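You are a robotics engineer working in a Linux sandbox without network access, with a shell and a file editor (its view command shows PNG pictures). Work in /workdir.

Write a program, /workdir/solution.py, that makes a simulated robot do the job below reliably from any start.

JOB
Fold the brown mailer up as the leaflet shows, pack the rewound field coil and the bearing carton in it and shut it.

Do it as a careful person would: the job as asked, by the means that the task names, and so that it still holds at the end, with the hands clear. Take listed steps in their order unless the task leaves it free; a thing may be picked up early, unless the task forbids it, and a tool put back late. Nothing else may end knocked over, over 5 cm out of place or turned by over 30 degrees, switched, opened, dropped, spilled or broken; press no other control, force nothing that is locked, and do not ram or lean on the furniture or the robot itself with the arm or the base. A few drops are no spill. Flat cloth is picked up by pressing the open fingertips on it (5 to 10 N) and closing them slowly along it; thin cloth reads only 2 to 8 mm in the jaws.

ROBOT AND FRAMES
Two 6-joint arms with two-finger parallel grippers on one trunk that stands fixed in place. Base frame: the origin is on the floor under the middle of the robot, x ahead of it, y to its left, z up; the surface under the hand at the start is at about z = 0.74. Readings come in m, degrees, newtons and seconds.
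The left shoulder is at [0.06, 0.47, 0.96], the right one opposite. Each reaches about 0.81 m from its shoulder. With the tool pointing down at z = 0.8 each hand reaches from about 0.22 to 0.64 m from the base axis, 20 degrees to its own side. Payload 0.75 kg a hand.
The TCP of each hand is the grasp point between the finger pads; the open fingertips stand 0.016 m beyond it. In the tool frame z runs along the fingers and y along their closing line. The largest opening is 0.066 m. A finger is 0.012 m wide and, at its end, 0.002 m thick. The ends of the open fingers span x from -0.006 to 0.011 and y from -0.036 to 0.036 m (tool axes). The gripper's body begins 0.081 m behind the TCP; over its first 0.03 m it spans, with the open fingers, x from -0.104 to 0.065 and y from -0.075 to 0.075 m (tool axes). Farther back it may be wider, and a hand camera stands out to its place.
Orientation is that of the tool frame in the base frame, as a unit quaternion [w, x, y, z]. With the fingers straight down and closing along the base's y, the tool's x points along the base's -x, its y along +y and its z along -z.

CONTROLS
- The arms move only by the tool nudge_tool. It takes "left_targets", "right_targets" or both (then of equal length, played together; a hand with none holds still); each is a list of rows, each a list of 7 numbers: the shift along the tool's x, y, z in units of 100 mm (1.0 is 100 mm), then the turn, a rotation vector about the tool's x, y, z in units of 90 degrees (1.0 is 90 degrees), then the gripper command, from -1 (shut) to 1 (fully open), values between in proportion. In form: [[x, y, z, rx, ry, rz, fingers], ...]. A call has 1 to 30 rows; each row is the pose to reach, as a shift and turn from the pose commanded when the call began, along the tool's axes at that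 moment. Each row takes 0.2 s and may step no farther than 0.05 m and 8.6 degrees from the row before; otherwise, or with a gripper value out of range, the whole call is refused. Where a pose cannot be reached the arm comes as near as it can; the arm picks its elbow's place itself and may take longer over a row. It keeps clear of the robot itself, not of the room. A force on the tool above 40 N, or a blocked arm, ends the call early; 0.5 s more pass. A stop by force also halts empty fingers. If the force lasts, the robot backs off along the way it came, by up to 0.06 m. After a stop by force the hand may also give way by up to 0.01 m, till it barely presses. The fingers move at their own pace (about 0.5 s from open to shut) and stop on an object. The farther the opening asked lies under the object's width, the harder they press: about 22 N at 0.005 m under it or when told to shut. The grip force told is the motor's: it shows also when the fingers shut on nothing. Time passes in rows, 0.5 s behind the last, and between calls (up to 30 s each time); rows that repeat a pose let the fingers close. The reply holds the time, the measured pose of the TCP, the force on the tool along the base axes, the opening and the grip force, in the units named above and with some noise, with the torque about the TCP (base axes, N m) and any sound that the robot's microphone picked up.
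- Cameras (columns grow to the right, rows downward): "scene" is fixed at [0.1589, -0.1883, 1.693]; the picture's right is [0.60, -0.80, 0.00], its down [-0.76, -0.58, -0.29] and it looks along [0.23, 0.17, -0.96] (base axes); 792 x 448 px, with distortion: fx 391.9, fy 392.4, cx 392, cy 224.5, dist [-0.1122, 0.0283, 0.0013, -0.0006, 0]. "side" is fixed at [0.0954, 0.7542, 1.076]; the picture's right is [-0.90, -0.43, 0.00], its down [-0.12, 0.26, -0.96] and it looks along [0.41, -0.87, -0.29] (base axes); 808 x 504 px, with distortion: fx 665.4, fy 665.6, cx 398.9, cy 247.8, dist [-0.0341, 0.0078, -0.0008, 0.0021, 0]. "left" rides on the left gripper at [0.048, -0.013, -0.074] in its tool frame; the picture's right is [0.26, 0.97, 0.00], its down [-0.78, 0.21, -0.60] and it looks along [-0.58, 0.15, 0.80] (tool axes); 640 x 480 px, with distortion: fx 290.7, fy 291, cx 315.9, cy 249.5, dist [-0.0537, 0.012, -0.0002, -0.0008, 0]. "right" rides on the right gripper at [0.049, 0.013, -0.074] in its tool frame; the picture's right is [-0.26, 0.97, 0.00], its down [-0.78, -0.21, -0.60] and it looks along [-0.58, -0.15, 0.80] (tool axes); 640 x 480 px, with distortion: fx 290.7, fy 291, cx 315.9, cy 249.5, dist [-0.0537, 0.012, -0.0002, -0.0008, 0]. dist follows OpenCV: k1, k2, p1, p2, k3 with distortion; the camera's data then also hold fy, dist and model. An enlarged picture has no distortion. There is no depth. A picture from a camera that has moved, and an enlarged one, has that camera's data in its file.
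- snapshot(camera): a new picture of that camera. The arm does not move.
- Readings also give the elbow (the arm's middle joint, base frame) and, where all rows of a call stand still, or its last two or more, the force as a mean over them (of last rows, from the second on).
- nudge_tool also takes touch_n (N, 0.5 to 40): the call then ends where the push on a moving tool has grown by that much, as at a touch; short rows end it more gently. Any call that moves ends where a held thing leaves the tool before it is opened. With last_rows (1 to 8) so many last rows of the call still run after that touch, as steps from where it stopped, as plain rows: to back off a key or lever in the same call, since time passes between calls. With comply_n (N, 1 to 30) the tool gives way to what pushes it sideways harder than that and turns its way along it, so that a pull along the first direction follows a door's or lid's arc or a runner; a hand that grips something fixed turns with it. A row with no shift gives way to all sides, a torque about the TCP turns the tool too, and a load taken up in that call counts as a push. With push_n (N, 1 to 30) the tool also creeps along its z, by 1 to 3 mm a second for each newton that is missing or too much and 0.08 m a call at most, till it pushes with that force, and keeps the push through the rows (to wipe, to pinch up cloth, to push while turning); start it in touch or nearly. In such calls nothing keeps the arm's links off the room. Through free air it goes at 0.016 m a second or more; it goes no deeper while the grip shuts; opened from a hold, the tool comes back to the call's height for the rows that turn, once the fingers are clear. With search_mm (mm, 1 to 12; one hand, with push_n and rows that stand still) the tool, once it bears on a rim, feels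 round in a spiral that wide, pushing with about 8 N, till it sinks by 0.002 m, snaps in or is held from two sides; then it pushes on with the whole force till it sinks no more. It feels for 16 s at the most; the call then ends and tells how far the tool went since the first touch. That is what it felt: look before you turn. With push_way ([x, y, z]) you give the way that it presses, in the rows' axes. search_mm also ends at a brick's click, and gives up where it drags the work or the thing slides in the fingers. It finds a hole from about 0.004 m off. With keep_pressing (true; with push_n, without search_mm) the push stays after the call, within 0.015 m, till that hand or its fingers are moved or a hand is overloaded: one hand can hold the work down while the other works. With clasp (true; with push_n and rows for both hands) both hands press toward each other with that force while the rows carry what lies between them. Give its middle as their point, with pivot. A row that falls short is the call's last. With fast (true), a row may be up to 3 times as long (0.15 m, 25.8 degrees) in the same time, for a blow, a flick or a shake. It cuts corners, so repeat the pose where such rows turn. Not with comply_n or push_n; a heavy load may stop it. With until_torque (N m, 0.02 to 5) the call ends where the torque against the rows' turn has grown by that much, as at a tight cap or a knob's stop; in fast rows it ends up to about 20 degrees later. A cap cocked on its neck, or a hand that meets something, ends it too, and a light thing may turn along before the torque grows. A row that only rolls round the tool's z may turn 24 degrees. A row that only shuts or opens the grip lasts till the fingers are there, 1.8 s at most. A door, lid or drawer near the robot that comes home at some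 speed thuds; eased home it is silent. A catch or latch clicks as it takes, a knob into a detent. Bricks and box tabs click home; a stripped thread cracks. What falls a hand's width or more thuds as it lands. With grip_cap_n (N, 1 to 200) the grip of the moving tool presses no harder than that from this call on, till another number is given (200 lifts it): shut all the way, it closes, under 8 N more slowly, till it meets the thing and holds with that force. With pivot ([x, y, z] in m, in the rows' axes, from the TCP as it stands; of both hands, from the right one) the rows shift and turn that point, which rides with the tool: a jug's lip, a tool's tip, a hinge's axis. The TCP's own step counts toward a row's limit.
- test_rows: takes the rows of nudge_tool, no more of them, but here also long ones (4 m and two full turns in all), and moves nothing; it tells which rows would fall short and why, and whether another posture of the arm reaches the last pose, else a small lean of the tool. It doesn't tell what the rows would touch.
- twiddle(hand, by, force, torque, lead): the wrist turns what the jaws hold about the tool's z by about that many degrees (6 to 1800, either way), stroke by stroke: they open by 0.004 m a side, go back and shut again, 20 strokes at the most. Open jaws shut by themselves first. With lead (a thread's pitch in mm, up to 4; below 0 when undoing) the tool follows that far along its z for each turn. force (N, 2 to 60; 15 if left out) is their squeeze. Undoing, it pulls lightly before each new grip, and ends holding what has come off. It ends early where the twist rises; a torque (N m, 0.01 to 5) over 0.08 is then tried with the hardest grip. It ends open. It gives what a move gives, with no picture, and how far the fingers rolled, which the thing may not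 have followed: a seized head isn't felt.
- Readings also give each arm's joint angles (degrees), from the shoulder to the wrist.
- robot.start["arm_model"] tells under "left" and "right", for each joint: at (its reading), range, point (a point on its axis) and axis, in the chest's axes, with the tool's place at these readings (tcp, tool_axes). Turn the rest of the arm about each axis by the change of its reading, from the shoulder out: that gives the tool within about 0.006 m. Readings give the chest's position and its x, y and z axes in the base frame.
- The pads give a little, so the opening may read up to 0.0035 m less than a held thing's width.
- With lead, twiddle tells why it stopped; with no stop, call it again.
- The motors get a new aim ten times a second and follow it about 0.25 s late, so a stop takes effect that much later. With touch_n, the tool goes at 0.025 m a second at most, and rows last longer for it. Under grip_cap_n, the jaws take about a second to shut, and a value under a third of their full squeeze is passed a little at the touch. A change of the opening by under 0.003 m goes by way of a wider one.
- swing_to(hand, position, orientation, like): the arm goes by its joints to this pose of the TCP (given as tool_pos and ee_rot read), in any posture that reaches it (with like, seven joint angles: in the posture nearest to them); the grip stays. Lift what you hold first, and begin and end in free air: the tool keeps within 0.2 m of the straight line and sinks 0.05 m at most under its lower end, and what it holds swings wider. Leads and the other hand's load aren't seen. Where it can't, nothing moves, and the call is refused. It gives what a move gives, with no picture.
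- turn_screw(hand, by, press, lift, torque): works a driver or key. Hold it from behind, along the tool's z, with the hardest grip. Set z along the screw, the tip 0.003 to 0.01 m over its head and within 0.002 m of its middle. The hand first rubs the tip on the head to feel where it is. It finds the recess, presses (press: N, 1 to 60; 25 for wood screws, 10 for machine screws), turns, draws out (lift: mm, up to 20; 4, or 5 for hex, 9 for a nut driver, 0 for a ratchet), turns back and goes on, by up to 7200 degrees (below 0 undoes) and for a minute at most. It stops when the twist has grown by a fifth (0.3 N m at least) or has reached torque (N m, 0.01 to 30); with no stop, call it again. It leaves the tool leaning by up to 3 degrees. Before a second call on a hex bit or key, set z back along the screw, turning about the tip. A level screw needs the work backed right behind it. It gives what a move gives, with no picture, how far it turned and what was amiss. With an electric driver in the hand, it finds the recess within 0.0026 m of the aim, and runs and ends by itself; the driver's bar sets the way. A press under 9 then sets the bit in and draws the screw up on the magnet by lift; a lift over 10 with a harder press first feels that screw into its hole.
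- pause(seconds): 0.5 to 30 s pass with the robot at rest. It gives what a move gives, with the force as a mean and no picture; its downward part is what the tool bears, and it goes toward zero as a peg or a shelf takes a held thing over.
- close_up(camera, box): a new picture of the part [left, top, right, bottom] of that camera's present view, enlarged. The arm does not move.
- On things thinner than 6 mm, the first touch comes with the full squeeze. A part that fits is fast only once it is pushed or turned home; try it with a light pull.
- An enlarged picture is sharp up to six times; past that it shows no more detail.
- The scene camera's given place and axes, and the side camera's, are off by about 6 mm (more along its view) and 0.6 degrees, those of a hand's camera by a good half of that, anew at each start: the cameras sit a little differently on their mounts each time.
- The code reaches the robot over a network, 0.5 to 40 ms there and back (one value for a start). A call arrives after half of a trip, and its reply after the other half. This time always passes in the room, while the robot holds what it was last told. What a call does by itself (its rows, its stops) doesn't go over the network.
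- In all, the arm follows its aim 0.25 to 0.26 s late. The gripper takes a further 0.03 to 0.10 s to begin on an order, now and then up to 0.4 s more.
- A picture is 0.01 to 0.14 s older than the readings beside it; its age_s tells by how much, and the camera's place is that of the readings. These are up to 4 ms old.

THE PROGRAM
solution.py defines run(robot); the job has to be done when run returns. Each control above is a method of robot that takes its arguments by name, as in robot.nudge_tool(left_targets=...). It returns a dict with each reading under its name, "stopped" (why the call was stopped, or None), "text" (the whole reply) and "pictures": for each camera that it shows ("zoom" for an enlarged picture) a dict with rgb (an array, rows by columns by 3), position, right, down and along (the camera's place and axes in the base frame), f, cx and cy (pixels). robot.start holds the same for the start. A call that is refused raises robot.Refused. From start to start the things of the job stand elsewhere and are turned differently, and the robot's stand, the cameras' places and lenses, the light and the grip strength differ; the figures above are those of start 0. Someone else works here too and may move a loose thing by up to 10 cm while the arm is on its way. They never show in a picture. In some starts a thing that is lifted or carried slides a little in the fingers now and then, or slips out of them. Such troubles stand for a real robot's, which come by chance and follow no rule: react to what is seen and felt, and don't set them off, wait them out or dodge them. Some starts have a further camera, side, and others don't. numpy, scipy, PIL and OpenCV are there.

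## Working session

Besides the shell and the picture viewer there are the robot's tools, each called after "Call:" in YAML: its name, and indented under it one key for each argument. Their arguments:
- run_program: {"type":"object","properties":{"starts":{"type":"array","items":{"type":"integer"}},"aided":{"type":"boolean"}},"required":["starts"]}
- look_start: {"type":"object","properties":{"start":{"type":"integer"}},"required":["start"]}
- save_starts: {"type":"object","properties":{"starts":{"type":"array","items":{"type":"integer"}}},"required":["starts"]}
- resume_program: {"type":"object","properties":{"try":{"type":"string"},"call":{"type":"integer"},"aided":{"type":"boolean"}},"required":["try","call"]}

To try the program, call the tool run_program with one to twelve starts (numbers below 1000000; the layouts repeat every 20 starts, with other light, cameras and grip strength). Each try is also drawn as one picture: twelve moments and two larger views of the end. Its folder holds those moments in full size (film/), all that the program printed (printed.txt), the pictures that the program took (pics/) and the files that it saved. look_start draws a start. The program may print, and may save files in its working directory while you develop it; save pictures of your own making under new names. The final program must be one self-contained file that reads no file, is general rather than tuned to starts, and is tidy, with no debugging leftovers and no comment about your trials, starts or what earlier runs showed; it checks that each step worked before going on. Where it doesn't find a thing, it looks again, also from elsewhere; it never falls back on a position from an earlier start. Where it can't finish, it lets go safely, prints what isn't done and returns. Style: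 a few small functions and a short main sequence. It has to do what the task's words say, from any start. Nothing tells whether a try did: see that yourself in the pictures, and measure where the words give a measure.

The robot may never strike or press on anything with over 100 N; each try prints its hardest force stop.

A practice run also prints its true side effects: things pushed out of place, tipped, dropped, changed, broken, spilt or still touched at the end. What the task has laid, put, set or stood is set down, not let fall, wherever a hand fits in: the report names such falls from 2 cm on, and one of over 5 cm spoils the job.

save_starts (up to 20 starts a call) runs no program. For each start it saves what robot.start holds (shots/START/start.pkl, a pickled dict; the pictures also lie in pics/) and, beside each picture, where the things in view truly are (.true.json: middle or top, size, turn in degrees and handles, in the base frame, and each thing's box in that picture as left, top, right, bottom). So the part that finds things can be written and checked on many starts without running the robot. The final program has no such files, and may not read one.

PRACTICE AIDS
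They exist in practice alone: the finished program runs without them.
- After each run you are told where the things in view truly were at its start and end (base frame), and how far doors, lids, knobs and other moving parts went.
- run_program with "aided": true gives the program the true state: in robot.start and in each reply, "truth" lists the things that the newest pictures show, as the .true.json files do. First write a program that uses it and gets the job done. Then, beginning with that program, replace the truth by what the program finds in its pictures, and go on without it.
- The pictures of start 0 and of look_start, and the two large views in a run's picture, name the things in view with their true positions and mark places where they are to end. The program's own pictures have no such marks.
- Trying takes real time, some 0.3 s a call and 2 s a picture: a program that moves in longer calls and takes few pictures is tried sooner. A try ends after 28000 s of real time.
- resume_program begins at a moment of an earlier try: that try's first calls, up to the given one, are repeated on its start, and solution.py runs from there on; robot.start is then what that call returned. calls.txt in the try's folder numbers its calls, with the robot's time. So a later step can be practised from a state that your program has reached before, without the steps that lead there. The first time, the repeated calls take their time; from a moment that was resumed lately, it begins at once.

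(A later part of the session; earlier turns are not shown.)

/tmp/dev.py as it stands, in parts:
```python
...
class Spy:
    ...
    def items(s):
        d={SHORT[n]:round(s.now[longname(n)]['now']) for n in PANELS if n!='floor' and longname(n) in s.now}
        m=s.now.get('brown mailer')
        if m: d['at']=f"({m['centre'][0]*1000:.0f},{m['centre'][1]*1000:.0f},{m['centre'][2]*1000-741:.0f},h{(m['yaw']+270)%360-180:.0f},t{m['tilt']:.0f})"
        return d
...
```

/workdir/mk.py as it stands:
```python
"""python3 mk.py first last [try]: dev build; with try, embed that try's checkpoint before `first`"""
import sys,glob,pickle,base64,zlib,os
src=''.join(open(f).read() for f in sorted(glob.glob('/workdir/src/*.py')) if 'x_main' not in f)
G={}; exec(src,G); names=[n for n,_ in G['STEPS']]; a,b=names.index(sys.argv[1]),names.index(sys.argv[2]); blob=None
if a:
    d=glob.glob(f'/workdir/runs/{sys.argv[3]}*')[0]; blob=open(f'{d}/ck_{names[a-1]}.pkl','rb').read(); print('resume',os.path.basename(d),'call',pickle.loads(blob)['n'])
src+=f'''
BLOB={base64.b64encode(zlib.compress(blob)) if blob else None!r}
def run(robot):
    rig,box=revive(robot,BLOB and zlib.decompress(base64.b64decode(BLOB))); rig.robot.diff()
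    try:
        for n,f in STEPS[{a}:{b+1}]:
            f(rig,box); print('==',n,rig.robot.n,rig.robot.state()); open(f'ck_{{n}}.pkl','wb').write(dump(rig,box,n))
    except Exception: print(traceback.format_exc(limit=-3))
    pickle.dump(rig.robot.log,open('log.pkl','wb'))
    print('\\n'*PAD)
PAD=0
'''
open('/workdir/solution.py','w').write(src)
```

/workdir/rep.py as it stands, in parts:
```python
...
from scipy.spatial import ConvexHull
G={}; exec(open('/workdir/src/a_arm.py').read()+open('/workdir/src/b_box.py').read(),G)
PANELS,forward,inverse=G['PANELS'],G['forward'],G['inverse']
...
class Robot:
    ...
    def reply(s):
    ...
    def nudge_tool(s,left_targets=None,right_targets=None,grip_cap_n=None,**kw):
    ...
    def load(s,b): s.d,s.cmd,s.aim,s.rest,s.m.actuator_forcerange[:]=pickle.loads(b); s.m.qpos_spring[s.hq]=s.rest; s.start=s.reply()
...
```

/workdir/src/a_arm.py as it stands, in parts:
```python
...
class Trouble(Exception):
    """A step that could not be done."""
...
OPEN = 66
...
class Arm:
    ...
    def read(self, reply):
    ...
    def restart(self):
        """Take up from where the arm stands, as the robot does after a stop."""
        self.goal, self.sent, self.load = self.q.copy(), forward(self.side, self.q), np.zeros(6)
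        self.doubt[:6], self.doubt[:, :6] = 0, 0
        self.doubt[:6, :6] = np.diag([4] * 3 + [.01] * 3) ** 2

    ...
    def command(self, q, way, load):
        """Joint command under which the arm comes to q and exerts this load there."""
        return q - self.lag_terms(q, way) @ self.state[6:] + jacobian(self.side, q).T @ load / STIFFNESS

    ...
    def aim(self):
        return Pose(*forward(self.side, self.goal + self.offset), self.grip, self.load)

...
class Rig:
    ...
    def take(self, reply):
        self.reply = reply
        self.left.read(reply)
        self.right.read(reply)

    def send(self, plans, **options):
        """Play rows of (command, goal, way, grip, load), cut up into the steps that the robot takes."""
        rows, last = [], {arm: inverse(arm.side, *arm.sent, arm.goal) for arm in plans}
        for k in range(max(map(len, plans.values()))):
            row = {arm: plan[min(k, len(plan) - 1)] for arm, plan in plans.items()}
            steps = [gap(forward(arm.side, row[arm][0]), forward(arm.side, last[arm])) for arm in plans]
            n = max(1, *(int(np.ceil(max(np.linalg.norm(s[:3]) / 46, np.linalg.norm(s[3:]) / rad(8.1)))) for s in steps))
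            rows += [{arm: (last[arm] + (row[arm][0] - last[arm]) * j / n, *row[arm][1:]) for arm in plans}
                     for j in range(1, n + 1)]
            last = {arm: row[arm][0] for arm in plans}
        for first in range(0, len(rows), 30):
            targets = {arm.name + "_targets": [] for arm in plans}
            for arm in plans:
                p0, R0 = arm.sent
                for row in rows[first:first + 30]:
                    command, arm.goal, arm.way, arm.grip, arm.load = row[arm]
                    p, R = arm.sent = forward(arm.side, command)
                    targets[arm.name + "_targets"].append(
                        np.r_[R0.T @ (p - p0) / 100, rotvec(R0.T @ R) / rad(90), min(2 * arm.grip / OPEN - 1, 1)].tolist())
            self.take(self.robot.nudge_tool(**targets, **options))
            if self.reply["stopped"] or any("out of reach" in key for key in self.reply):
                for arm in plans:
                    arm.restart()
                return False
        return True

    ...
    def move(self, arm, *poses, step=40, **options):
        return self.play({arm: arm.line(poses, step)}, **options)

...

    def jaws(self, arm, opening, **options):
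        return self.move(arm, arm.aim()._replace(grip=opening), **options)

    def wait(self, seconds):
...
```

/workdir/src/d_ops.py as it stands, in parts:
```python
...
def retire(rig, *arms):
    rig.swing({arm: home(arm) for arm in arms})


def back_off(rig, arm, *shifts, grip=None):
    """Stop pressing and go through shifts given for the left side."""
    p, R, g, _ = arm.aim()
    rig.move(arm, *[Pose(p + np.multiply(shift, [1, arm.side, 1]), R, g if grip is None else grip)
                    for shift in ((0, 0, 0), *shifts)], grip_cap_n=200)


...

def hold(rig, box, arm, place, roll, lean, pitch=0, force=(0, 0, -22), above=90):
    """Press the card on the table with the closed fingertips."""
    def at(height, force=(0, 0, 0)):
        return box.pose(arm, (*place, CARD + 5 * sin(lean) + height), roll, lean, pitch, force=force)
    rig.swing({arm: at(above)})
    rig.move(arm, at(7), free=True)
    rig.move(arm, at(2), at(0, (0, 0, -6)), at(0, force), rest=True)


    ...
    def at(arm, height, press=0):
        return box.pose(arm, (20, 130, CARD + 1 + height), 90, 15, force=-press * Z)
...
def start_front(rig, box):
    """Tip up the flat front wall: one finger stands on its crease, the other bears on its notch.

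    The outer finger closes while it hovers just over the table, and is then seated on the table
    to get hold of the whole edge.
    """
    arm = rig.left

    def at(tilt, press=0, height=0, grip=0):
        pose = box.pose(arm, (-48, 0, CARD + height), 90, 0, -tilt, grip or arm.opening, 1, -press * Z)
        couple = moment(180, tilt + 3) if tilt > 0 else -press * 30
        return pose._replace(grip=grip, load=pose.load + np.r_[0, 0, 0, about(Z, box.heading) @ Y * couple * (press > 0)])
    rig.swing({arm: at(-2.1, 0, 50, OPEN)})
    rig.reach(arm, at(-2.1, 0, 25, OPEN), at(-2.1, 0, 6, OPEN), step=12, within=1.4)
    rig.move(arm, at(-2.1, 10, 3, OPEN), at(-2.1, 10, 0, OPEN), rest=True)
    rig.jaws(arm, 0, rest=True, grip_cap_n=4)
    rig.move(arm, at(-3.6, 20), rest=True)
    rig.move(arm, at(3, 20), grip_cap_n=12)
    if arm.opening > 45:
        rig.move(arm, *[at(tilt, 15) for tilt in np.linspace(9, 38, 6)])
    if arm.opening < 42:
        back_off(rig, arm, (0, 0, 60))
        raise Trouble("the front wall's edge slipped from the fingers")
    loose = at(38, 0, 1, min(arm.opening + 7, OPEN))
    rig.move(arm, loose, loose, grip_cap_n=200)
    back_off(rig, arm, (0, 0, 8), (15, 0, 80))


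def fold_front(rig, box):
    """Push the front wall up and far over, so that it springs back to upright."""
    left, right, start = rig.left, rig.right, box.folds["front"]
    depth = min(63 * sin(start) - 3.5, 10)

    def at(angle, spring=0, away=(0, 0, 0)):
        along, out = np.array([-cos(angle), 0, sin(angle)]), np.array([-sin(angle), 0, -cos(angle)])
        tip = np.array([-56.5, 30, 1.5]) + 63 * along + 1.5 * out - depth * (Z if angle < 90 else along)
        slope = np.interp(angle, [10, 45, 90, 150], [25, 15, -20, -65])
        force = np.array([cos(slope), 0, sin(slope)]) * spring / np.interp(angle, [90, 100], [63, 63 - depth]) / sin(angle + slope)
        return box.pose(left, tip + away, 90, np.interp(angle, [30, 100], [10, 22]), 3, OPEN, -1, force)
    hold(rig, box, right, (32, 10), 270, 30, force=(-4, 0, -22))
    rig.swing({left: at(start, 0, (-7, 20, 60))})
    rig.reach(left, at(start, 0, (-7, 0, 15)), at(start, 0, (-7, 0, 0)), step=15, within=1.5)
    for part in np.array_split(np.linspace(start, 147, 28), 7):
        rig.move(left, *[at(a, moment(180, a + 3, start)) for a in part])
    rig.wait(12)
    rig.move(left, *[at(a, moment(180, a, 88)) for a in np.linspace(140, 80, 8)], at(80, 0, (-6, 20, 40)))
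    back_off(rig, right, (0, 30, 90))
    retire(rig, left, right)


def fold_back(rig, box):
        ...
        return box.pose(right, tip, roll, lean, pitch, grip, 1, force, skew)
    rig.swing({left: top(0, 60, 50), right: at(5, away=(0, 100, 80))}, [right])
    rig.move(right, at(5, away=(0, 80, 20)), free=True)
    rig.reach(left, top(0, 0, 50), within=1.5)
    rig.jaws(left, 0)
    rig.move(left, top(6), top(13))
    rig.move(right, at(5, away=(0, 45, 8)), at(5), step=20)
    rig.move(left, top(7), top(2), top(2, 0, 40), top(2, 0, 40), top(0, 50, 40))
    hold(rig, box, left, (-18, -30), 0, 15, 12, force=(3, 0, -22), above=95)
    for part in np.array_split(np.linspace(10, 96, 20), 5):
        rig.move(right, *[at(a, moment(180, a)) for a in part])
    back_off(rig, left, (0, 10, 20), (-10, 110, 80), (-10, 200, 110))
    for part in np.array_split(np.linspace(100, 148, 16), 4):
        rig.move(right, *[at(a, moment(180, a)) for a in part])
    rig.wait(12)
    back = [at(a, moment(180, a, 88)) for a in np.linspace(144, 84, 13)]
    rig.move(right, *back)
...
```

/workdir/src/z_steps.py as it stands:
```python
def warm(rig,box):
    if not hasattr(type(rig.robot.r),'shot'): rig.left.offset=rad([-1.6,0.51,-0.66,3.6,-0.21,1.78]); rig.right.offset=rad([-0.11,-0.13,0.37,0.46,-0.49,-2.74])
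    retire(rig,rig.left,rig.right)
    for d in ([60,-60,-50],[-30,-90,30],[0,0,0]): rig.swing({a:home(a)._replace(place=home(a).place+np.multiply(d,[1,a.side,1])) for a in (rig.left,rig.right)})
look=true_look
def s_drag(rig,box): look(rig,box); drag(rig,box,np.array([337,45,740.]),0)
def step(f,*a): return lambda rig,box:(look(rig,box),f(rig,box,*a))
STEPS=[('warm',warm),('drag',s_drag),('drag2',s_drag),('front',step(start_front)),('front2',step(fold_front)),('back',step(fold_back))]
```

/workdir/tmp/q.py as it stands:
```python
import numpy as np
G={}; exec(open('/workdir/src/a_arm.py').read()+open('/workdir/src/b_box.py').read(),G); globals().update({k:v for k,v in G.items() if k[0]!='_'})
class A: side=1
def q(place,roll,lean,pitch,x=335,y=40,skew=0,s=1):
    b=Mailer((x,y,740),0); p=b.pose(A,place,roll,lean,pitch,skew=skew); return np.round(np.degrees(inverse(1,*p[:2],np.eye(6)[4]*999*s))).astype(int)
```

Call:
run_program:
  starts: [0]
  aided: true

```text
start 0: the program ran to its end; ended at 146 s after 82 calls; force stops 0; side effects: none; picture: runs/025_start0/film.png
truly, at the start (base frame, m): brown mailer middle [0.349, 0.038, 0.741], turned -70.0 degrees; rewound field coil middle [0.471, -0.202, 0.748], turned -18.0 degrees; brown mailer inside top [0.353, 0.039, 0.743], turned -70.0 degrees; bearing carton middle [0.356, -0.248, 0.748], turned -115.0 degrees; brown mailer right inner wall middle [0.417, -0.144, 0.741], turned to 0.0 degrees (shut 90.0, open 0.0); brown mailer right wall top middle [0.405, -0.112, 0.741], turned to 0.0 degrees (shut 90.0, open 0.0); brown mailer right front ear middle [0.308, -0.1, 0.741], turned to -0.0 degrees (shut 90.0, open 0.0); brown mailer right outer wall middle [0.393, -0.08, 0.741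], turned to -0.0 degrees (shut 90.0, open 0.0); brown mailer left outer wall middle [0.306, 0.155, 0.741], turned to -0.0 degrees (shut 90.0, open 0.0); brown mailer left back ear middle [0.391, 0.176, 0.741], turned to 0.0 degrees (shut 90.0, open 0.0); brown mailer left wall top middle [0.294, 0.188, 0.741], turned to 0.0 degrees (shut 90.0, open 0.0); brown mailer back wall middle [0.432, 0.068, 0.741], turned to -0.0 degrees (shut 90.0, open 0.0); brown mailer left front ear middle [0.228, 0.115, 0.741], turned to -0.0 degrees (shut 90.0, open 0.0); brown mailer front wall middle [0.267, 0.007, 0.741], turned to 0.0 degrees (shut 90.0, open 0.0); brown mailer left inner wall middle [0.282, 0.22, 0.741], turned to 0.0 degrees (shut 90.0, open 0.0); brown mailer right back ear middle [0.47, -0.04, 0.741], turned to 0.0 degrees (shut 90.0, open 0.0)
truly, at the end (base frame, m): brown mailer middle [0.379, 0.042, 0.742], turned -89.0 degrees; rewound field coil middle [0.471, -0.202, 0.748], turned -18.0 degrees; brown mailer inside top [0.383, 0.042, 0.743], turned -89.0 degrees; bearing carton middle [0.356, -0.248, 0.748], turned -115.0 degrees; yellow pilot lamp middle [0.37, 0.351, 0.763], turned -90.0 degrees; red link plug middle [0.31, 0.349, 0.762], turned -90.0 degrees; brown mailer left inner wall middle [0.375, 0.236, 0.742], turned to -0.0 degrees (shut 90.0, open 0.0); brown mailer left wall top middle [0.376, 0.202, 0.742], turned to 0.6 degrees (shut 90.0, open 0.0); brown mailer right inner wall middle [0.382, -0.152, 0.742], turned to 0.1 degrees (shut 90.0, open 0.0); red pilot lamp middle [0.37, 0.395, 0.763], turned -90.0 degrees; blue link plug middle [0.31, 0.395, 0.762], turned -90.0 degrees; brown mailer left outer wall middle [0.376, 0.167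, 0.742], turned to 0.0 degrees (shut 90.0, open 0.0); brown mailer right wall top middle [0.381, -0.118, 0.742], turned to -0.1 degrees (shut 90.0, open 0.0); brown mailer left front ear middle [0.291, 0.156, 0.748], turned to 0.0 degrees (shut 90.0, open 0.0); lamp block middle [0.34, 0.395, 0.747], turned -90.0 degrees; green pilot lamp middle [0.37, 0.439, 0.763], turned -90.0 degrees
truly, parts that move: brown mailer right inner wall turns from 90 (shut) to 0 (open) degrees: 0 at the start, 0 to 0.1 on the way, 0.1 at the end; brown mailer right wall top turns from 90 (shut) to 0 (open) degrees: 0 at the start, -0.1 to 0.6 on the way, -0.1 at the end; brown mailer right front ear turns from 90 (shut) to 0 (open) degrees: -0 at the start, -0 to -0 on the way, 0 at the end; brown mailer right outer wall turns from 90 (shut) to 0 (open) degrees: -0 at the start, -0.1 to 0.2 on the way, 0 at the end; brown mailer left outer wall turns from 90 (shut) to 0 (open) degrees: -0 at the start, -0.1 to 0.2 on the way, 0 at the end; brown mailer left back ear turns from 90 (shut) to 0 (open) degrees: 0 at the start, 0 to 0.1 on the way, 0.1 at the end; brown mailer left wall top turns from 90 (shut) to 0 (open) degrees: 0 at the start, 0 to 0.6 on the way, 0.6 at the end; brown mailer back wall turns from 90 (shut) to 0 (open) degrees: -0 at the start, -0.1 to -0 on the way, -0 at the end
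52 t81 R4 tip(26,-97,196.3) e(-16.5,18.9,0.3) op0.4 | 
53 t85 L21 tip(5,230,145.0) e(-1.1,-1.8,0.3) op66.1 R21 tip(-27,-252,144.2) e(-13.2,19.6,-0.4) op66.0 | 
== front2 53 lt=1 at=(375,42,1,h0,t0)
STOP 55 None ['left hand out of reach, approached as far as the arm can']
55 t91 L30 tip(-64,-5,78.4) e(41.6,41.8,7.8) op50.1 R30 tip(228,-169,182.3) e(27.8,-24.6,30.2) op66.0 | 
56 t93 R9 tip(146,-129,60.0) e(0.3,0.1,3.5) op66.0 | 
STOP 57 None ['left hand out of reach, approached as far as the arm can']
57 t94 L4 tip(-64,-6,78.7) e(41.7,41.5,68.1) op50.1 | 
STOP 58 None ['left hand out of reach, approached as far as the arm can']
58 t94 L4 tip(-64,-6,78.7) e(41.7,41.4,68.1) op50.1 | 
STOP 59 None ['left hand out of reach, approached as far as the arm can']
59 t95 L4 tip(-64,-6,78.7) e(41.7,41.4,68.1) op50.1 | 
STOP 60 None ['left hand out of reach, approached as far as the arm can']
60 t96 L4 tip(-64,-6,78.6) e(41.8,41.4,68.1) op50.1 | 
61 t97 L1 tip(-64,-9,80.6) e(-0.3,-3.0,1.8) op0.2 | 
STOP 62 None ['left hand out of reach, approached as far as the arm can']
62 t98 L5 tip(-64,-10,81.0) e(34.6,28.1,-1.8) op0.2 | 
63 t100 R5 tip(148,-49,35.4) e(2.0,0.2,-1.2) op66.0 | 
STOP 64 None ['left hand out of reach, approached as far as the arm can']
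64 t100 L8 tip(-66,-10,80.7) e(40.0,37.0,20.0) op0.2 | 
65 t104 L18 tip(-19,-33,101.9) e(-1.3,-2.3,2.5) op0.2 | 
66 t106 L5 tip(-20,-29,13.6) e(-2.1,1.0,2.3) op0.2 | 
67 t107 L4 tip(-20,-29,4.3) e(-1.6,1.3,0.0) op0.2 | at=(375,42,0,h0,t0)
68 t109 R5 tip(117,-48,64.4) e(-6.1,10.4,0.2) op66.0 | 
69 t110 R4 tip(80,-50,70.5) e(-19.5,14.8,-3.8) op52.5 | 
70 t111 R4 tip(46,-45,56.8) e(-44.7,22.0,-17.7) op13.2 | 
71 t113 R4 tip(4,-49,41.1) e(-66.7,18.0,-39.2) op0.0 | 
72 t114 R4 tip(-26,-64,25.3) e(-70.1,3.2,-55.6) op0.0 | 
73 t116 L8 tip(-26,167,115.1) e(1.3,-3.0,0.8) op0.2 | at=(375,42,1,h0,t0)
74 t118 R4 tip(-25,-69,28.5) e(-51.0,-1.6,-48.4) op0.0 | at=(376,41,0,h1,t0)
75 t119 R4 tip(-33,-71,27.8) e(-40.4,-3.4,-39.7) op6.0 | 
76 t121 R4 tip(-45,-81,18.4) e(-30.6,-7.1,-28.9) op30.8 | at=(376,40,1,h1,t0)
77 t122 R4 tip(-47,-81,20.3) e(-22.2,0.5,-8.1) op43.0 | at=(375,39,1,h1,t0)
78 t135 | at=(375,38,1,h1,t0)
79 t138 R16 tip(68,-66,83.6) e(2.4,0.2,0.1) op0.0 | at=(379,42,1,h1,t0)
80 t140 R1 tip(67,-66,83.5) e(2.0,0.3,-0.0) op50.0 | 
81 t141 R4 tip(69,-165,101.8) e(3.7,0.9,-1.7) op50.0 | 
82 t146 L23 tip(-24,229,142.4) e(-0.3,-1.2,-2.3) op66.4 R23 tip(-26,-276,142.6) e(0.7,-1.5,-2.1) op65.9 | 
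== back 82 lt=1 at=(379,42,1,h1,t0)
```

```bash
cd /workdir && head -62 runs/025_start0/printed.txt | cut -c1-220
```

```text
1 t3 L13 tip(347,272,143.1) e(-2.5,-0.9,-1.6) op65.8 R13 tip(351,-234,142.7) e(0.8,-1.5,-2.0) op66.1 | 
2 t5 L4 tip(412,214,96.3) e(1.8,1.6,1.6) op65.8 R4 tip(410,-172,92.9) e(-0.4,0.7,-1.8) op66.1 | 
3 t6 L5 tip(321,183,175.1) e(0.7,0.9,0.4) op65.8 R5 tip(317,-142,175.7) e(-3.2,1.1,1.0) op66.1 | 
4 t8 L4 tip(349,274,144.7) e(-0.6,1.4,0.0) op65.8 R4 tip(350,-232,143.8) e(-0.1,0.2,-0.9) op66.1 | 
== warm 4 at=(349,38,0,h20,t0)
6 t9 L6 tip(18,129,63.5) e(-1.6,-0.9,-0.5) op0.0 R6 tip(20,-128,66.6) e(0.1,2.0,2.6) op0.0 | 
7 t10 L3 tip(22,130,11.5) e(1.6,-0.0,-0.5) op0.0 R3 tip(20,-129,14.7) e(-0.1,1.0,2.8) op0.0 | 
8 t12 L3 tip(20,133,5.2) e(0.5,2.5,1.2) op0.0 R3 tip(18,-131,4.7) e(-1.9,-1.0,0.7) op0.0 | 
9 t14 L9 tip(24,130,5.1) e(3.8,-0.3,1.1) op0.0 R9 tip(21,-130,5.0) e(0.6,-0.2,1.0) op0.0 | lt=1 at=(350,41,0,h4,t0)
10 t15 L1 tip(24,130,5.2) e(3.5,0.3,1.2) op0.0 R1 tip(20,-130,4.8) e(0.4,-0.1,0.8) op0.0 | at=(350,41,0,h5,t0)
11 t15 L1 tip(24,130,5.2) e(3.4,0.3,1.2) op0.0 R1 tip(21,-130,4.8) e(0.5,-0.1,0.8) op0.0 | 
12 t16 L1 tip(24,130,5.1) e(3.5,0.2,1.1) op0.0 R1 tip(21,-130,4.8) e(0.5,-0.1,0.8) op0.0 | 
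13 t18 L4 tip(21,130,64.6) e(1.2,-0.4,0.6) op0.0 R4 tip(20,-132,60.0) e(-0.2,-2.0,-4.0) op0.0 | at=(350,41,1,h5,t0)
14 t19 L5 tip(13,230,145.0) e(0.5,2.4,0.3) op66.0 R5 tip(14,-278,143.9) e(0.9,-0.2,-0.8) op65.8 | 
== drag 14 lt=1 at=(350,41,1,h5,t0)
16 t21 L6 tip(21,130,64.4) e(0.9,-0.1,0.4) op0.0 R6 tip(21,-130,63.9) e(1.1,-0.2,-0.1) op0.0 | 
17 t22 L3 tip(20,130,11.7) e(0.3,0.2,-0.3) op0.0 R3 tip(21,-129,11.8) e(1.2,1.2,-0.2) op0.0 | 
18 t23 L3 tip(19,133,5.2) e(-0.6,2.5,1.3) op0.0 R3 tip(20,-131,4.9) e(0.2,-1.2,0.9) op0.0 | at=(350,41,0,h5,t0)
19 t24 L3 tip(20,131,5.0) e(0.2,0.7,1.0) op0.0 R3 tip(19,-130,5.4) e(-1.2,-0.2,1.4) op0.0 | rt=1 at=(346,42,0,h3,t0)
20 t26 L4 tip(20,131,63.1) e(0.3,1.0,-0.9) op0.0 R4 tip(18,-130,62.7) e(-2.2,0.0,-1.3) op0.0 | at=(346,42,1,h3,t0)
21 t27 L5 tip(15,226,144.6) e(1.7,-1.3,-0.0) op65.9 R5 tip(15,-279,147.5) e(1.6,-2.0,2.8) op66.0 | 
== drag2 21 lt=1 rt=1 at=(346,42,1,h3,t0)
23 t30 L8 tip(-82,0,47.9) e(-1.3,0.3,-3.9) op65.9 | 
24 t31 L6 tip(-79,0,7.6) e(1.5,0.2,-0.2) op65.9 | 
25 t32 L2 tip(-80,1,6.6) e(1.0,0.6,-1.1) op65.9 | 
26 t33 L2 tip(-80,1,6.7) e(1.0,0.6,-1.1) op65.9 | 
27 t34 L2 tip(-80,1,6.9) e(0.9,0.6,-0.9) op65.9 | 
28 t35 L3 tip(-81,3,2.4) e(-0.2,3.0,0.6) op65.8 | at=(346,42,0,h3,t0)
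29 t37 L2 tip(-80,3,2.3) e(0.7,2.5,0.5) op63.2 | at=(345,42,0,h3,t0)
30 t38 L2 tip(-83,2,2.1) e(-3.7,1.6,1.1) op56.3 | at=(346,42,1,h3,t0)
31 t39 L1 tip(-84,1,4.7) e(-7.3,1.0,0.2) op52.5 | F=6 at=(345,42,0,h3,t0)
32 t41 L6 tip(-78,0,18.8) e(-10.1,-0.9,-0.0) op51.4 | F=37 at=(346,42,0,h3,t0)
33 t42 L2 tip(-73,-2,22.2) e(-2.4,-2.5,0.2) op58.0 | F=12 rt=0 at=(353,40,1,h2,t0)
34 t43 L4 tip(-56,-1,97.9) e(0.1,0.1,-4.1) op58.4 | 
== front 34 F=12 lt=1 at=(353,40,1,h2,t0)
STOP 36 None ['right hand out of reach, approached as far as the arm can']
36 t48 R26 tip(44,-86,105.8) e(13.1,-73.9,11.7) op0.4 | 
STOP 37 None ['right hand out of reach, approached as far as the arm can']
37 t48 R7 tip(44,-86,105.9) e(13.3,-73.7,94.8) op0.4 | 
STOP 38 None ['right hand out of reach, approached as far as the arm can']
38 t49 R10 tip(44,-86,105.9) e(13.4,-73.6,101.8) op0.4 | 
39 t51 L7 tip(-97,47,64.9) e(-4.5,-3.0,-0.3) op66.1 | 
40 t53 L6 tip(-92,34,3.8) e(0.3,4.1,-1.4) op66.1 | 
41 t54 L2 tip(-91,29,5.8) e(1.5,-0.5,0.6) op66.1 | 
42 t55 L2 tip(-92,31,5.3) e(0.3,0.7,0.0) op66.1 | 
43 t56 L4 tip(-53,38,25.0) e(26.6,7.6,4.0) op66.1 | at=(375,42,1,h0,t0)
44 t57 L4 tip(-31,43,43.6) e(36.2,13.2,4.7) op66.1 | 
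45 t59 L4 tip(-4,51,54.6) e(45.0,20.3,3.3) op66.1 | 
46 t60 L4 tip(22,57,58.5) e(49.6,26.8,1.6) op66.1 | 
47 t62 L4 tip(49,69,52.6) e(56.5,38.5,-2.5) op66.1 | 
48 t63 L4 tip(59,72,37.8) e(50.1,41.5,-9.2) op66.1 | 
49 t64 L4 tip(60,71,17.6) e(38.1,39.6,-16.0) op66.1 | 
50 t77 | 
51 t79 L10 tip(-41,51,95.9) e(1.2,1.2,0.2) op66.1 | 
52 t81 R4 tip(26,-97,196.3) e(-16.5,18.9,0.3) op0.4 | 
53 t85 L21 tip(5,230,145.0) e(-1.1,-1.8,0.3) op66.1 R21 tip(-27,-252,144.2) e(-13.2,19.6,-0.4) op66.0 | 
== front2 53 lt=1 at=(375,42,1,h0,t0)
STOP 55 None ['left hand out of reach, approached as far as the arm can']
55 t91 L30 tip(-64,-5,78.4) e(41.6,41.8,7.8) op50.1 R30 tip(228,-169,182.3) e(27.8,-24.6,30.2) op66.0 | 
56 t93 R9 tip(146,-129,60.0) e(0.3,0.1,3.5) op66.0 | 
STOP 57 None ['left hand out of reach, approached as far as the arm can']
57 t94 L4 tip(-64,-6,78.7) e(41.7,41.5,68.1) op50.1 | 
```

```bash
cd /workdir && python3 - <<'E'
import pickle,numpy as np
L=pickle.load(open('runs/025_start0/log.pkl','rb'))
for n,k,kw,r in L:
    if n in(34,36,37,55,56,57,69,72):
        print(n,[ (a,b) for a,b in r.items() if 'reach' in a], 'L',r['left_joint angles'],'R',r['right_joint angles'])
E
cd tmp; python3 - <<'E'
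from q import *
print(q((32,10,100),270,30,0,x=353,y=-40), q((32,10,5),270,30,0,x=353,y=-40))
print(q((-106,-50,70),90,12,88,x=375,y=42))
E
```

```text
34 [] L [48.1, 52.0, 0.0, 55.3, 33.1, 97.6, -37.6] R [39.3, 9.9, 0.0, 108.2, -0.6, 61.9, -47.8]
36 [('right hand out of reach, approached as far as the arm can', 'row 20 (row 20: the arm would meet the other arm; short by 0.006 m and 5.0 degrees)')] L [43.9, 51.9, 0.0, 55.2, 31.9, 97.9, -35.1] R [45.0, 33.8, 0.0, 82.2, 20.7, 50.2, 84.5]
37 [('right hand out of reach, approached as far as the arm can', 'row 1 (row 1: the arm would meet the other arm; short by 0.02 m and 7.0 degrees)')] L [43.9, 51.8, 0.0, 55.2, 31.9, 97.9, -35.0] R [45.0, 33.8, 0.0, 82.2, 20.7, 50.2, 84.8]
55 [('left hand out of reach, approached as far as the arm can', "row 23 (row 23: the arm would meet the robot's body; short by 0.015 m and 3.0 degrees)")] L [82.0, 44.5, 0.0, 98.7, -80.0, 70.2, 47.9] R [27.8, 31.4, 0.0, 91.6, -68.7, -14.3, 83.5]
56 [] L [82.0, 44.5, 0.0, 98.6, -80.0, 70.2, 47.9] R [23.3, 51.3, 0.0, 78.9, -100.5, -52.6, 147.5]
57 [('left hand out of reach, approached as far as the arm can', "row 1 (row 1: the arm would meet the robot's body; short by 0.029 m and 5.0 degrees)")] L [82.0, 44.5, 0.0, 98.6, -80.0, 70.3, 47.9] R [23.3, 51.4, 0.0, 78.9, -100.4, -52.6, 147.5]
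69 [] L [56.7, 41.7, 0.0, 88.9, -1.2, 31.2, -117.8] R [30.8, 59.0, 0.0, 76.7, -80.7, -66.8, 91.3]
72 [] L [56.7, 41.7, 0.0, 88.8, -1.2, 31.2, -117.8] R [36.7, 51.4, 0.0, 96.8, -84.5, -60.8, 24.4]
[ -50   40   76  -27   44 -124] [ -50   50   77  -34   34 -115]
[-90  57  93  99  82 -60]
```

```bash
cd /workdir && python3 - <<'E'
s=open('src/a_arm.py').read()
s=s.replace('''            if self.reply["stopped"] or any("out of reach" in key for key in self.reply):
                for arm in plans:
                    arm.restart()
                return False
''','''            short = [why for key, why in self.reply.items() if "out of reach" in key]
            if short or self.reply["stopped"]:
                for arm in plans:
                    arm.restart()
                if short:
                    raise Trouble(f"a move fell short: {short[0]}")
                return False
''')
open('src/a_arm.py','w').write(s)
s=open('src/d_ops.py').read()
s=s.replace("    hold(rig, box, right, (32, 10), 270, 30, force=(-4, 0, -22))\n","    retire(rig, left)\n    hold(rig, box, right, (32, 10), 270, 30, force=(-4, 0, -22))\n")
open('src/d_ops.py','w').write(s)
E
python3 mk.py front2 back 025
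```

```text
resume 025_start0 call 34
```

Call:
resume_program:
  try: "025_start0"
  call: 34
  aided: true

```text
start 0: the program ran to its end; ended at 96 s after 22 calls; force stops 1, the hardest at 40 N; side effects: none; picture: runs/026_start0/film.png
truly, at the start (base frame, m): brown mailer middle [0.349, 0.038, 0.741], turned -70.0 degrees; rewound field coil middle [0.471, -0.202, 0.748], turned -18.0 degrees; brown mailer inside top [0.353, 0.039, 0.743], turned -70.0 degrees; bearing carton middle [0.356, -0.248, 0.748], turned -115.0 degrees; brown mailer right inner wall middle [0.417, -0.144, 0.741], turned to 0.0 degrees (shut 90.0, open 0.0); brown mailer right wall top middle [0.405, -0.112, 0.741], turned to 0.0 degrees (shut 90.0, open 0.0); brown mailer right front ear middle [0.308, -0.1, 0.741], turned to -0.0 degrees (shut 90.0, open 0.0); brown mailer right outer wall middle [0.393, -0.08, 0.741], turned to -0.0 degrees (shut 90.0, open 0.0); brown mailer left outer wall middle [0.306, 0.155, 0.741], turned to -0.0 degrees (shut 90.0, open 0.0); brown mailer left back ear middle [0.391, 0.176, 0.741], turned to 0.0 degrees (shut 90.0, open 0.0); brown mailer left wall top middle [0.294, 0.188, 0.741], turned to 0.0 degrees (shut 90.0, open 0.0); brown mailer back wall middle [0.432, 0.068, 0.741], turned to -0.0 degrees (shut 90.0, open 0.0); brown mailer left front ear middle [0.228, 0.115, 0.741], turned to -0.0 degrees (shut 90.0, open 0.0); brown mailer front wall middle [0.267, 0.007, 0.741], turned to 0.0 degrees (shut 90.0, open 0.0); brown mailer left inner wall middle [0.282, 0.22, 0.741], turned to 0.0 degrees (shut 90.0, open 0.0); brown mailer right back ear middle [0.47, -0.04, 0.741], turned to 0.0 degrees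 (shut 90.0, open 0.0)
truly, at the end (base frame, m): brown mailer middle [0.356, 0.036, 0.741], turned -88.0 degrees; rewound field coil middle [0.471, -0.202, 0.748], turned -18.0 degrees; brown mailer inside top [0.36, 0.037, 0.743], turned -88.0 degrees; bearing carton middle [0.356, -0.248, 0.748], turned -115.0 degrees; brown mailer front wall middle [0.269, 0.033, 0.742], turned to 0.3 degrees (shut 90.0, open 0.0); brown mailer left outer wall middle [0.351, 0.161, 0.742], turned to 0.2 degrees (shut 90.0, open 0.0); brown mailer left front ear middle [0.265, 0.148, 0.742], turned to 0.4 degrees (shut 90.0, open 0.0); brown mailer left wall top middle [0.35, 0.196, 0.742], turned to 0.2 degrees (shut 90.0, open 0.0); brown mailer back wall middle [0.444, 0.04, 0.741], turned to 0.0 degrees (shut 90.0, open 0.0); brown mailer left back ear middle [0.438, 0.155, 0.742], turned to 0.5 degrees (shut 90.0, open 0.0); brown mailer left inner wall middle [0.348, 0.23, 0.742], turned to -0.1 degrees (shut 90.0, open 0.0); brown mailer right front ear middle [0.274, -0.082, 0.742], turned to 0.5 degrees (shut 90.0, open 0.0); brown mailer right outer wall middle [0.361, -0.089, 0.742], turned to 0.0 degrees (shut 90.0, open 0.0); brown mailer right back ear middle [0.447, -0.075, 0.742], turned to 0.1 degrees (shut 90.0, open 0.0); brown mailer right lid wing middle [0.535, -0.062, 0.742], turned to 0.1 degrees (shut 90.0, open 0.0); brown mailer right wall top middle [0.363, -0.123, 0.742], turned to 0.1 degrees (shut 90.0, open 0.0)
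truly, parts that move: brown mailer right inner wall turns from 90 (shut) to 0 (open) degrees: 0 at the start, 0 to 0 on the way, -0 at the end; brown mailer right wall top turns from 90 (shut) to 0 (open) degrees: 0 at the start, 0 to 0.6 on the way, 0.1 at the end; brown mailer right front ear turns from 90 (shut) to 0 (open) degrees: -0 at the start, -0 to 0.5 on the way, 0.5 at the end; brown mailer right outer wall turns from 90 (shut) to 0 (open) degrees: -0 at the start, -0.1 to 0.2 on the way, 0 at the end; brown mailer left outer wall turns from 90 (shut) to 0 (open) degrees: -0 at the start, -0.1 to 0.4 on the way, 0.2 at the end; brown mailer left back ear turns from 90 (shut) to 0 (open) degrees: 0 at the start, 0 to 0.5 on the way, 0.5 at the end; brown mailer left wall top turns from 90 (shut) to 0 (open) degrees: 0 at the start, 0 to 0.6 on the way, 0.2 at the end; brown mailer back wall turns from 90 (shut) to 0 (open) degrees: -0 at the start, -0.1 to -0 on the way, 0 at the end
36 t46 L8 tip(6,230,144.9) e(0.1,-2.2,0.2) op66.1 | lt=0 at=(357,37,1,h3,t0)
37 t51 R26 tip(33,-12,94.7) e(1.4,-1.6,-0.8) op0.3 | F=0
38 t53 R4 tip(33,-10,14.3) e(1.3,-0.2,1.8) op0.3 | 
STOP 39 stopped in row 5 (right hand): the force on the tool passed its limit at 40 N (the readings are from after the stop); the commanded pose is now the measured one []
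39 t54 R5 tip(32,-12,6.2) e(0.1,-2.0,1.1) op0.3 | at=(354,36,0,h3,t0)
40 t56 L7 tip(-94,48,61.7) e(-1.8,-2.0,-3.6) op66.1 | 
41 t58 L6 tip(-95,32,3.5) e(-1.9,2.1,-1.8) op66.1 | at=(354,36,1,h3,t0)
42 t59 L2 tip(-94,30,4.1) e(-1.4,0.4,-1.2) op66.1 | 
43 t60 L2 tip(-93,30,4.3) e(-0.6,0.1,-0.9) op66.1 | 
44 t61 L4 tip(-55,38,21.5) e(25.5,7.8,0.5) op66.1 | at=(356,36,1,h2,t0)
45 t63 L4 tip(-31,41,40.1) e(35.6,11.3,1.2) op66.1 | 
46 t64 L4 tip(-5,51,50.5) e(44.2,20.4,-0.8) op66.1 | 
47 t66 L4 tip(22,56,56.3) e(49.2,25.9,-0.6) op66.1 | 
48 t67 L4 tip(47,69,48.8) e(55.4,38.3,-6.3) op66.1 | at=(356,36,0,h2,t0)
49 t68 L4 tip(59,72,33.6) e(50.0,41.1,-13.4) op66.1 | 
50 t70 L4 tip(59,71,12.9) e(37.3,40.1,-20.7) op66.1 | 
51 t82 | 
52 t85 L10 tip(-41,48,91.7) e(1.2,-2.0,-4.1) op66.1 | 
53 t86 R4 tip(30,-41,100.3) e(-1.1,1.8,4.0) op0.3 | 
54 t92 L25 tip(6,230,141.0) e(-0.1,-1.7,-3.7) op66.1 R25 tip(-16,-270,148.2) e(-1.4,2.8,3.5) op65.8 | 
== front2 54 at=(356,36,0,h2,t0)
STOP 56 None ['left hand out of reach, approached as far as the arm can']
56 t96 L30 tip(-14,47,76.6) e(94.1,90.6,18.5) op49.8 R30 tip(233,-174,180.3) e(44.2,-28.7,40.6) op65.8 | 
Traceback (most recent call last):
  File "solution.py", line 252, in swing
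    return self.play(paths, free=True, grip_cap_n=200)
           ~~~~~~~~~^^^^^^^^^^^^^^^^^^^^^^^^^^^^^^^^^^
  File "solution.py", line 235, in play
    done = self.send(plans, **options)
  File "solution.py", line 218, in send
    raise Trouble(f"a move fell short: {short[0]}")
<run_path>.Trouble: a move fell short: row 21 (row 21: the arm would meet the robot's body; short by 0.016 m and 5.0 degrees)
```

```bash
cd /workdir && python3 - <<'E'
import pickle,numpy as np
for run,ns in (('025',range(28,45)),('026',range(35,41))):
  L=pickle.load(open(f'runs/{run}_start0/log.pkl','rb'))
  for n,k,kw,r in L:
    if n in ns:
        T={t['name']:t for t in r.get('truth',[])}
        print(run,n,k,r['t'],T.get('brown mailer front wall',{}).get('now'),T.get('brown mailer',{}).get('centre'),r['left_contact_force'],r['right_contact_force'],r['left_opening'])
E
sed -n 25,42p runs/026_start0/calls.txt | cut -c1-150
```

```text
025 28 nudge_tool 35.2 0.1 [0.346, 0.042, 0.741] [-1.5, 2.1, 8.6] [5.1, 4.9, -2.7] 0.0658
025 29 nudge_tool 36.7 0.3 [0.345, 0.042, 0.741] [-1.0, 2.5, 11.6] [5.0, 4.2, -2.6] 0.0632
025 30 nudge_tool 38.1 0.1 [0.346, 0.042, 0.742] [-4.1, 6.2, 22.5] [4.7, 4.1, -1.9] 0.0563
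025 31 nudge_tool 38.9 5.7 [0.345, 0.042, 0.741] [-7.4, 10.2, 27.6] [4.6, 3.4, -2.1] 0.0525
025 32 nudge_tool 40.6 36.8 [0.346, 0.042, 0.741] [-13.1, 6.7, 28.5] [3.2, 3.6, -2.6] 0.0514
025 33 nudge_tool 41.5 11.7 [0.353, 0.04, 0.742] [7.0, -8.5, -2.7] [4.1, 3.3, -1.7] 0.058
025 34 nudge_tool 42.9 11.7 [0.353, 0.04, 0.742] [1.0, -0.9, -5.1] [4.4, 3.0, -1.9] 0.0584
25 32.4 s nudge_tool
26 33.3 s nudge_tool
27 34.3 s nudge_tool
28 35.5 s nudge_tool
29 36.4 s nudge_tool
30 38.0 s nudge_tool
31 39.2 s nudge_tool
32 41.0 s nudge_tool
33 41.9 s nudge_tool
34 43.2 s nudge_tool
35 43.3 s snapshot
36 45.5 s nudge_tool
37 51.2 s nudge_tool
38 52.6 s nudge_tool
39 54.4 s nudge_tool
40 56.3 s nudge_tool
41 58.1 s nudge_tool
42 59.0 s nudge_toolTraceback (most recent call last):
  File "<stdin>", line 7, in <module>
KeyError: 't'
```

```bash
cd /workdir && ls runs/026_start0 runs/026_start0/pics | head -30; python3 - <<'E'
import pickle,numpy as np
for run,ns in (('026',range(35,41)),):
  L=pickle.load(open(f'runs/{run}_start0/log.pkl','rb'))
  for n,k,kw,r in L:
    if n in ns:
        T={t['name']:t for t in r.get('truth',[])}
        print(run,n,k,r.get('t'),T.get('brown mailer front wall',{}).get('now'),T.get('brown mailer',{}).get('centre'),r.get('left_contact_force'),r.get('right_contact_force'),r.get('left_opening'))
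E
```

```text
runs/026_start0:
calls.txt
ck_front2.pkl
film
film.png
log.pkl
pics
printed.txt
solution.py

runs/026_start0/pics:
043_scene.json
043_scene.png
069_scene.json
069_scene.png
026 35 snapshot None 0.5 [0.357, 0.037, 0.742] None None None
026 36 nudge_tool 45.5 None [0.357, 0.037, 0.742] [7.5, -4.9, -0.4] [3.9, 3.2, -2.6] 0.0661
026 37 nudge_tool 51.2 0.5 [0.357, 0.037, 0.742] [6.7, -3.4, -0.7] [-6.3, -8.5, 2.0] 0.0661
026 38 nudge_tool 52.6 0.5 [0.357, 0.037, 0.742] [5.4, -3.0, -1.4] [-4.8, -5.2, 3.1] 0.0661
026 39 nudge_tool 54.4 0.5 [0.354, 0.036, 0.741] [1.3, -0.1, 1.6] [0.9, 1.4, 0.6] 0.0661
026 40 nudge_tool 56.3 0.5 [0.354, 0.036, 0.741] [-4.0, 6.1, 2.7] [0.4, 0.5, 0.2] 0.0661
```

```bash
cd /workdir && python3 - <<'E'
s=open('src/a_arm.py').read()
s=s.replace('''    def jaws(self, arm, opening, **options):
        return self.move(arm, arm.aim()._replace(grip=opening), **options)
''','''    def press(self, arm, load):
        """Exert another load where the arm stands."""
        return self.send({arm: [(arm.command(arm.goal, np.zeros(6), load), arm.goal, np.zeros(6), arm.grip, load)]})

    def jaws(self, arm, opening, **options):
        """Move the fingers alone, and wait till they stand."""
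        for _ in range(4):
            before = arm.opening
            self.take(self.robot.nudge_tool(**{arm.name + "_targets": [[0] * 6 + [2 * opening / OPEN - 1]] * 2}, **options))
            arm.grip = opening
            if self.reply["stopped"]:
                arm.restart()
            if abs(arm.opening - before) < .5 or abs(arm.opening - opening) < 1:
                break
''')
open('src/a_arm.py','w').write(s)
s=open('src/d_ops.py').read()
s=s.replace("    rig.move(arm, at(2), at(0, (0, 0, -6)), at(0, force), rest=True)\n","    rig.move(arm, at(2), at(0, (0, 0, -6)), rest=True)\n    rig.press(arm, at(0, force).load)\n")
s=s.replace("rig.jaws(arm, 0, rest=True, grip_cap_n=4)","rig.jaws(arm, 0, grip_cap_n=4)")
s=s.replace('''    if arm.opening < 42:
        back_off(rig, arm, (0, 0, 60))
        raise Trouble("the front wall's edge slipped from the fingers")
    loose = at(38, 0, 1, min(arm.opening + 7, OPEN))
    rig.move(arm, loose, loose, grip_cap_n=200)
    back_off(rig, arm, (0, 0, 8), (15, 0, 80))
''','''    if arm.opening > 42:
        loose = at(38, 0, 1, min(arm.opening + 7, OPEN))
        rig.move(arm, loose, loose, grip_cap_n=200)
    back_off(rig, arm, (0, 0, 8), (15, 0, 80))
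    retire(rig, arm)
''').replace("    retire(rig, left)\n    hold(","    hold(").replace("force=(0, 0, -22)","force=(0, 0, -20)").replace("(-4, 0, -22)","(-4, 0, -20)").replace("(3, 0, -22)","(3, 0, -20)")
open('src/d_ops.py','w').write(s)
s=open('src/z_steps.py').read()
s=s.replace("STEPS=","def until(f,done,*a,n=4):\n    def go(rig,box):\n        for _ in range(n):\n            look(rig,box)\n            if done(box): return\n            f(rig,box,*a)\n        raise Trouble('not done')\n    return go\nSTEPS=").replace("('front',step(start_front))","('front',until(start_front,lambda b:b.folds['front']>6))").replace("('front2',step(fold_front))","('front2',until(fold_front,lambda b:b.folds['front']>70,n=2))")
open('src/z_steps.py','w').write(s)
E
python3 mk.py warm back
```

```text
(no output)
```

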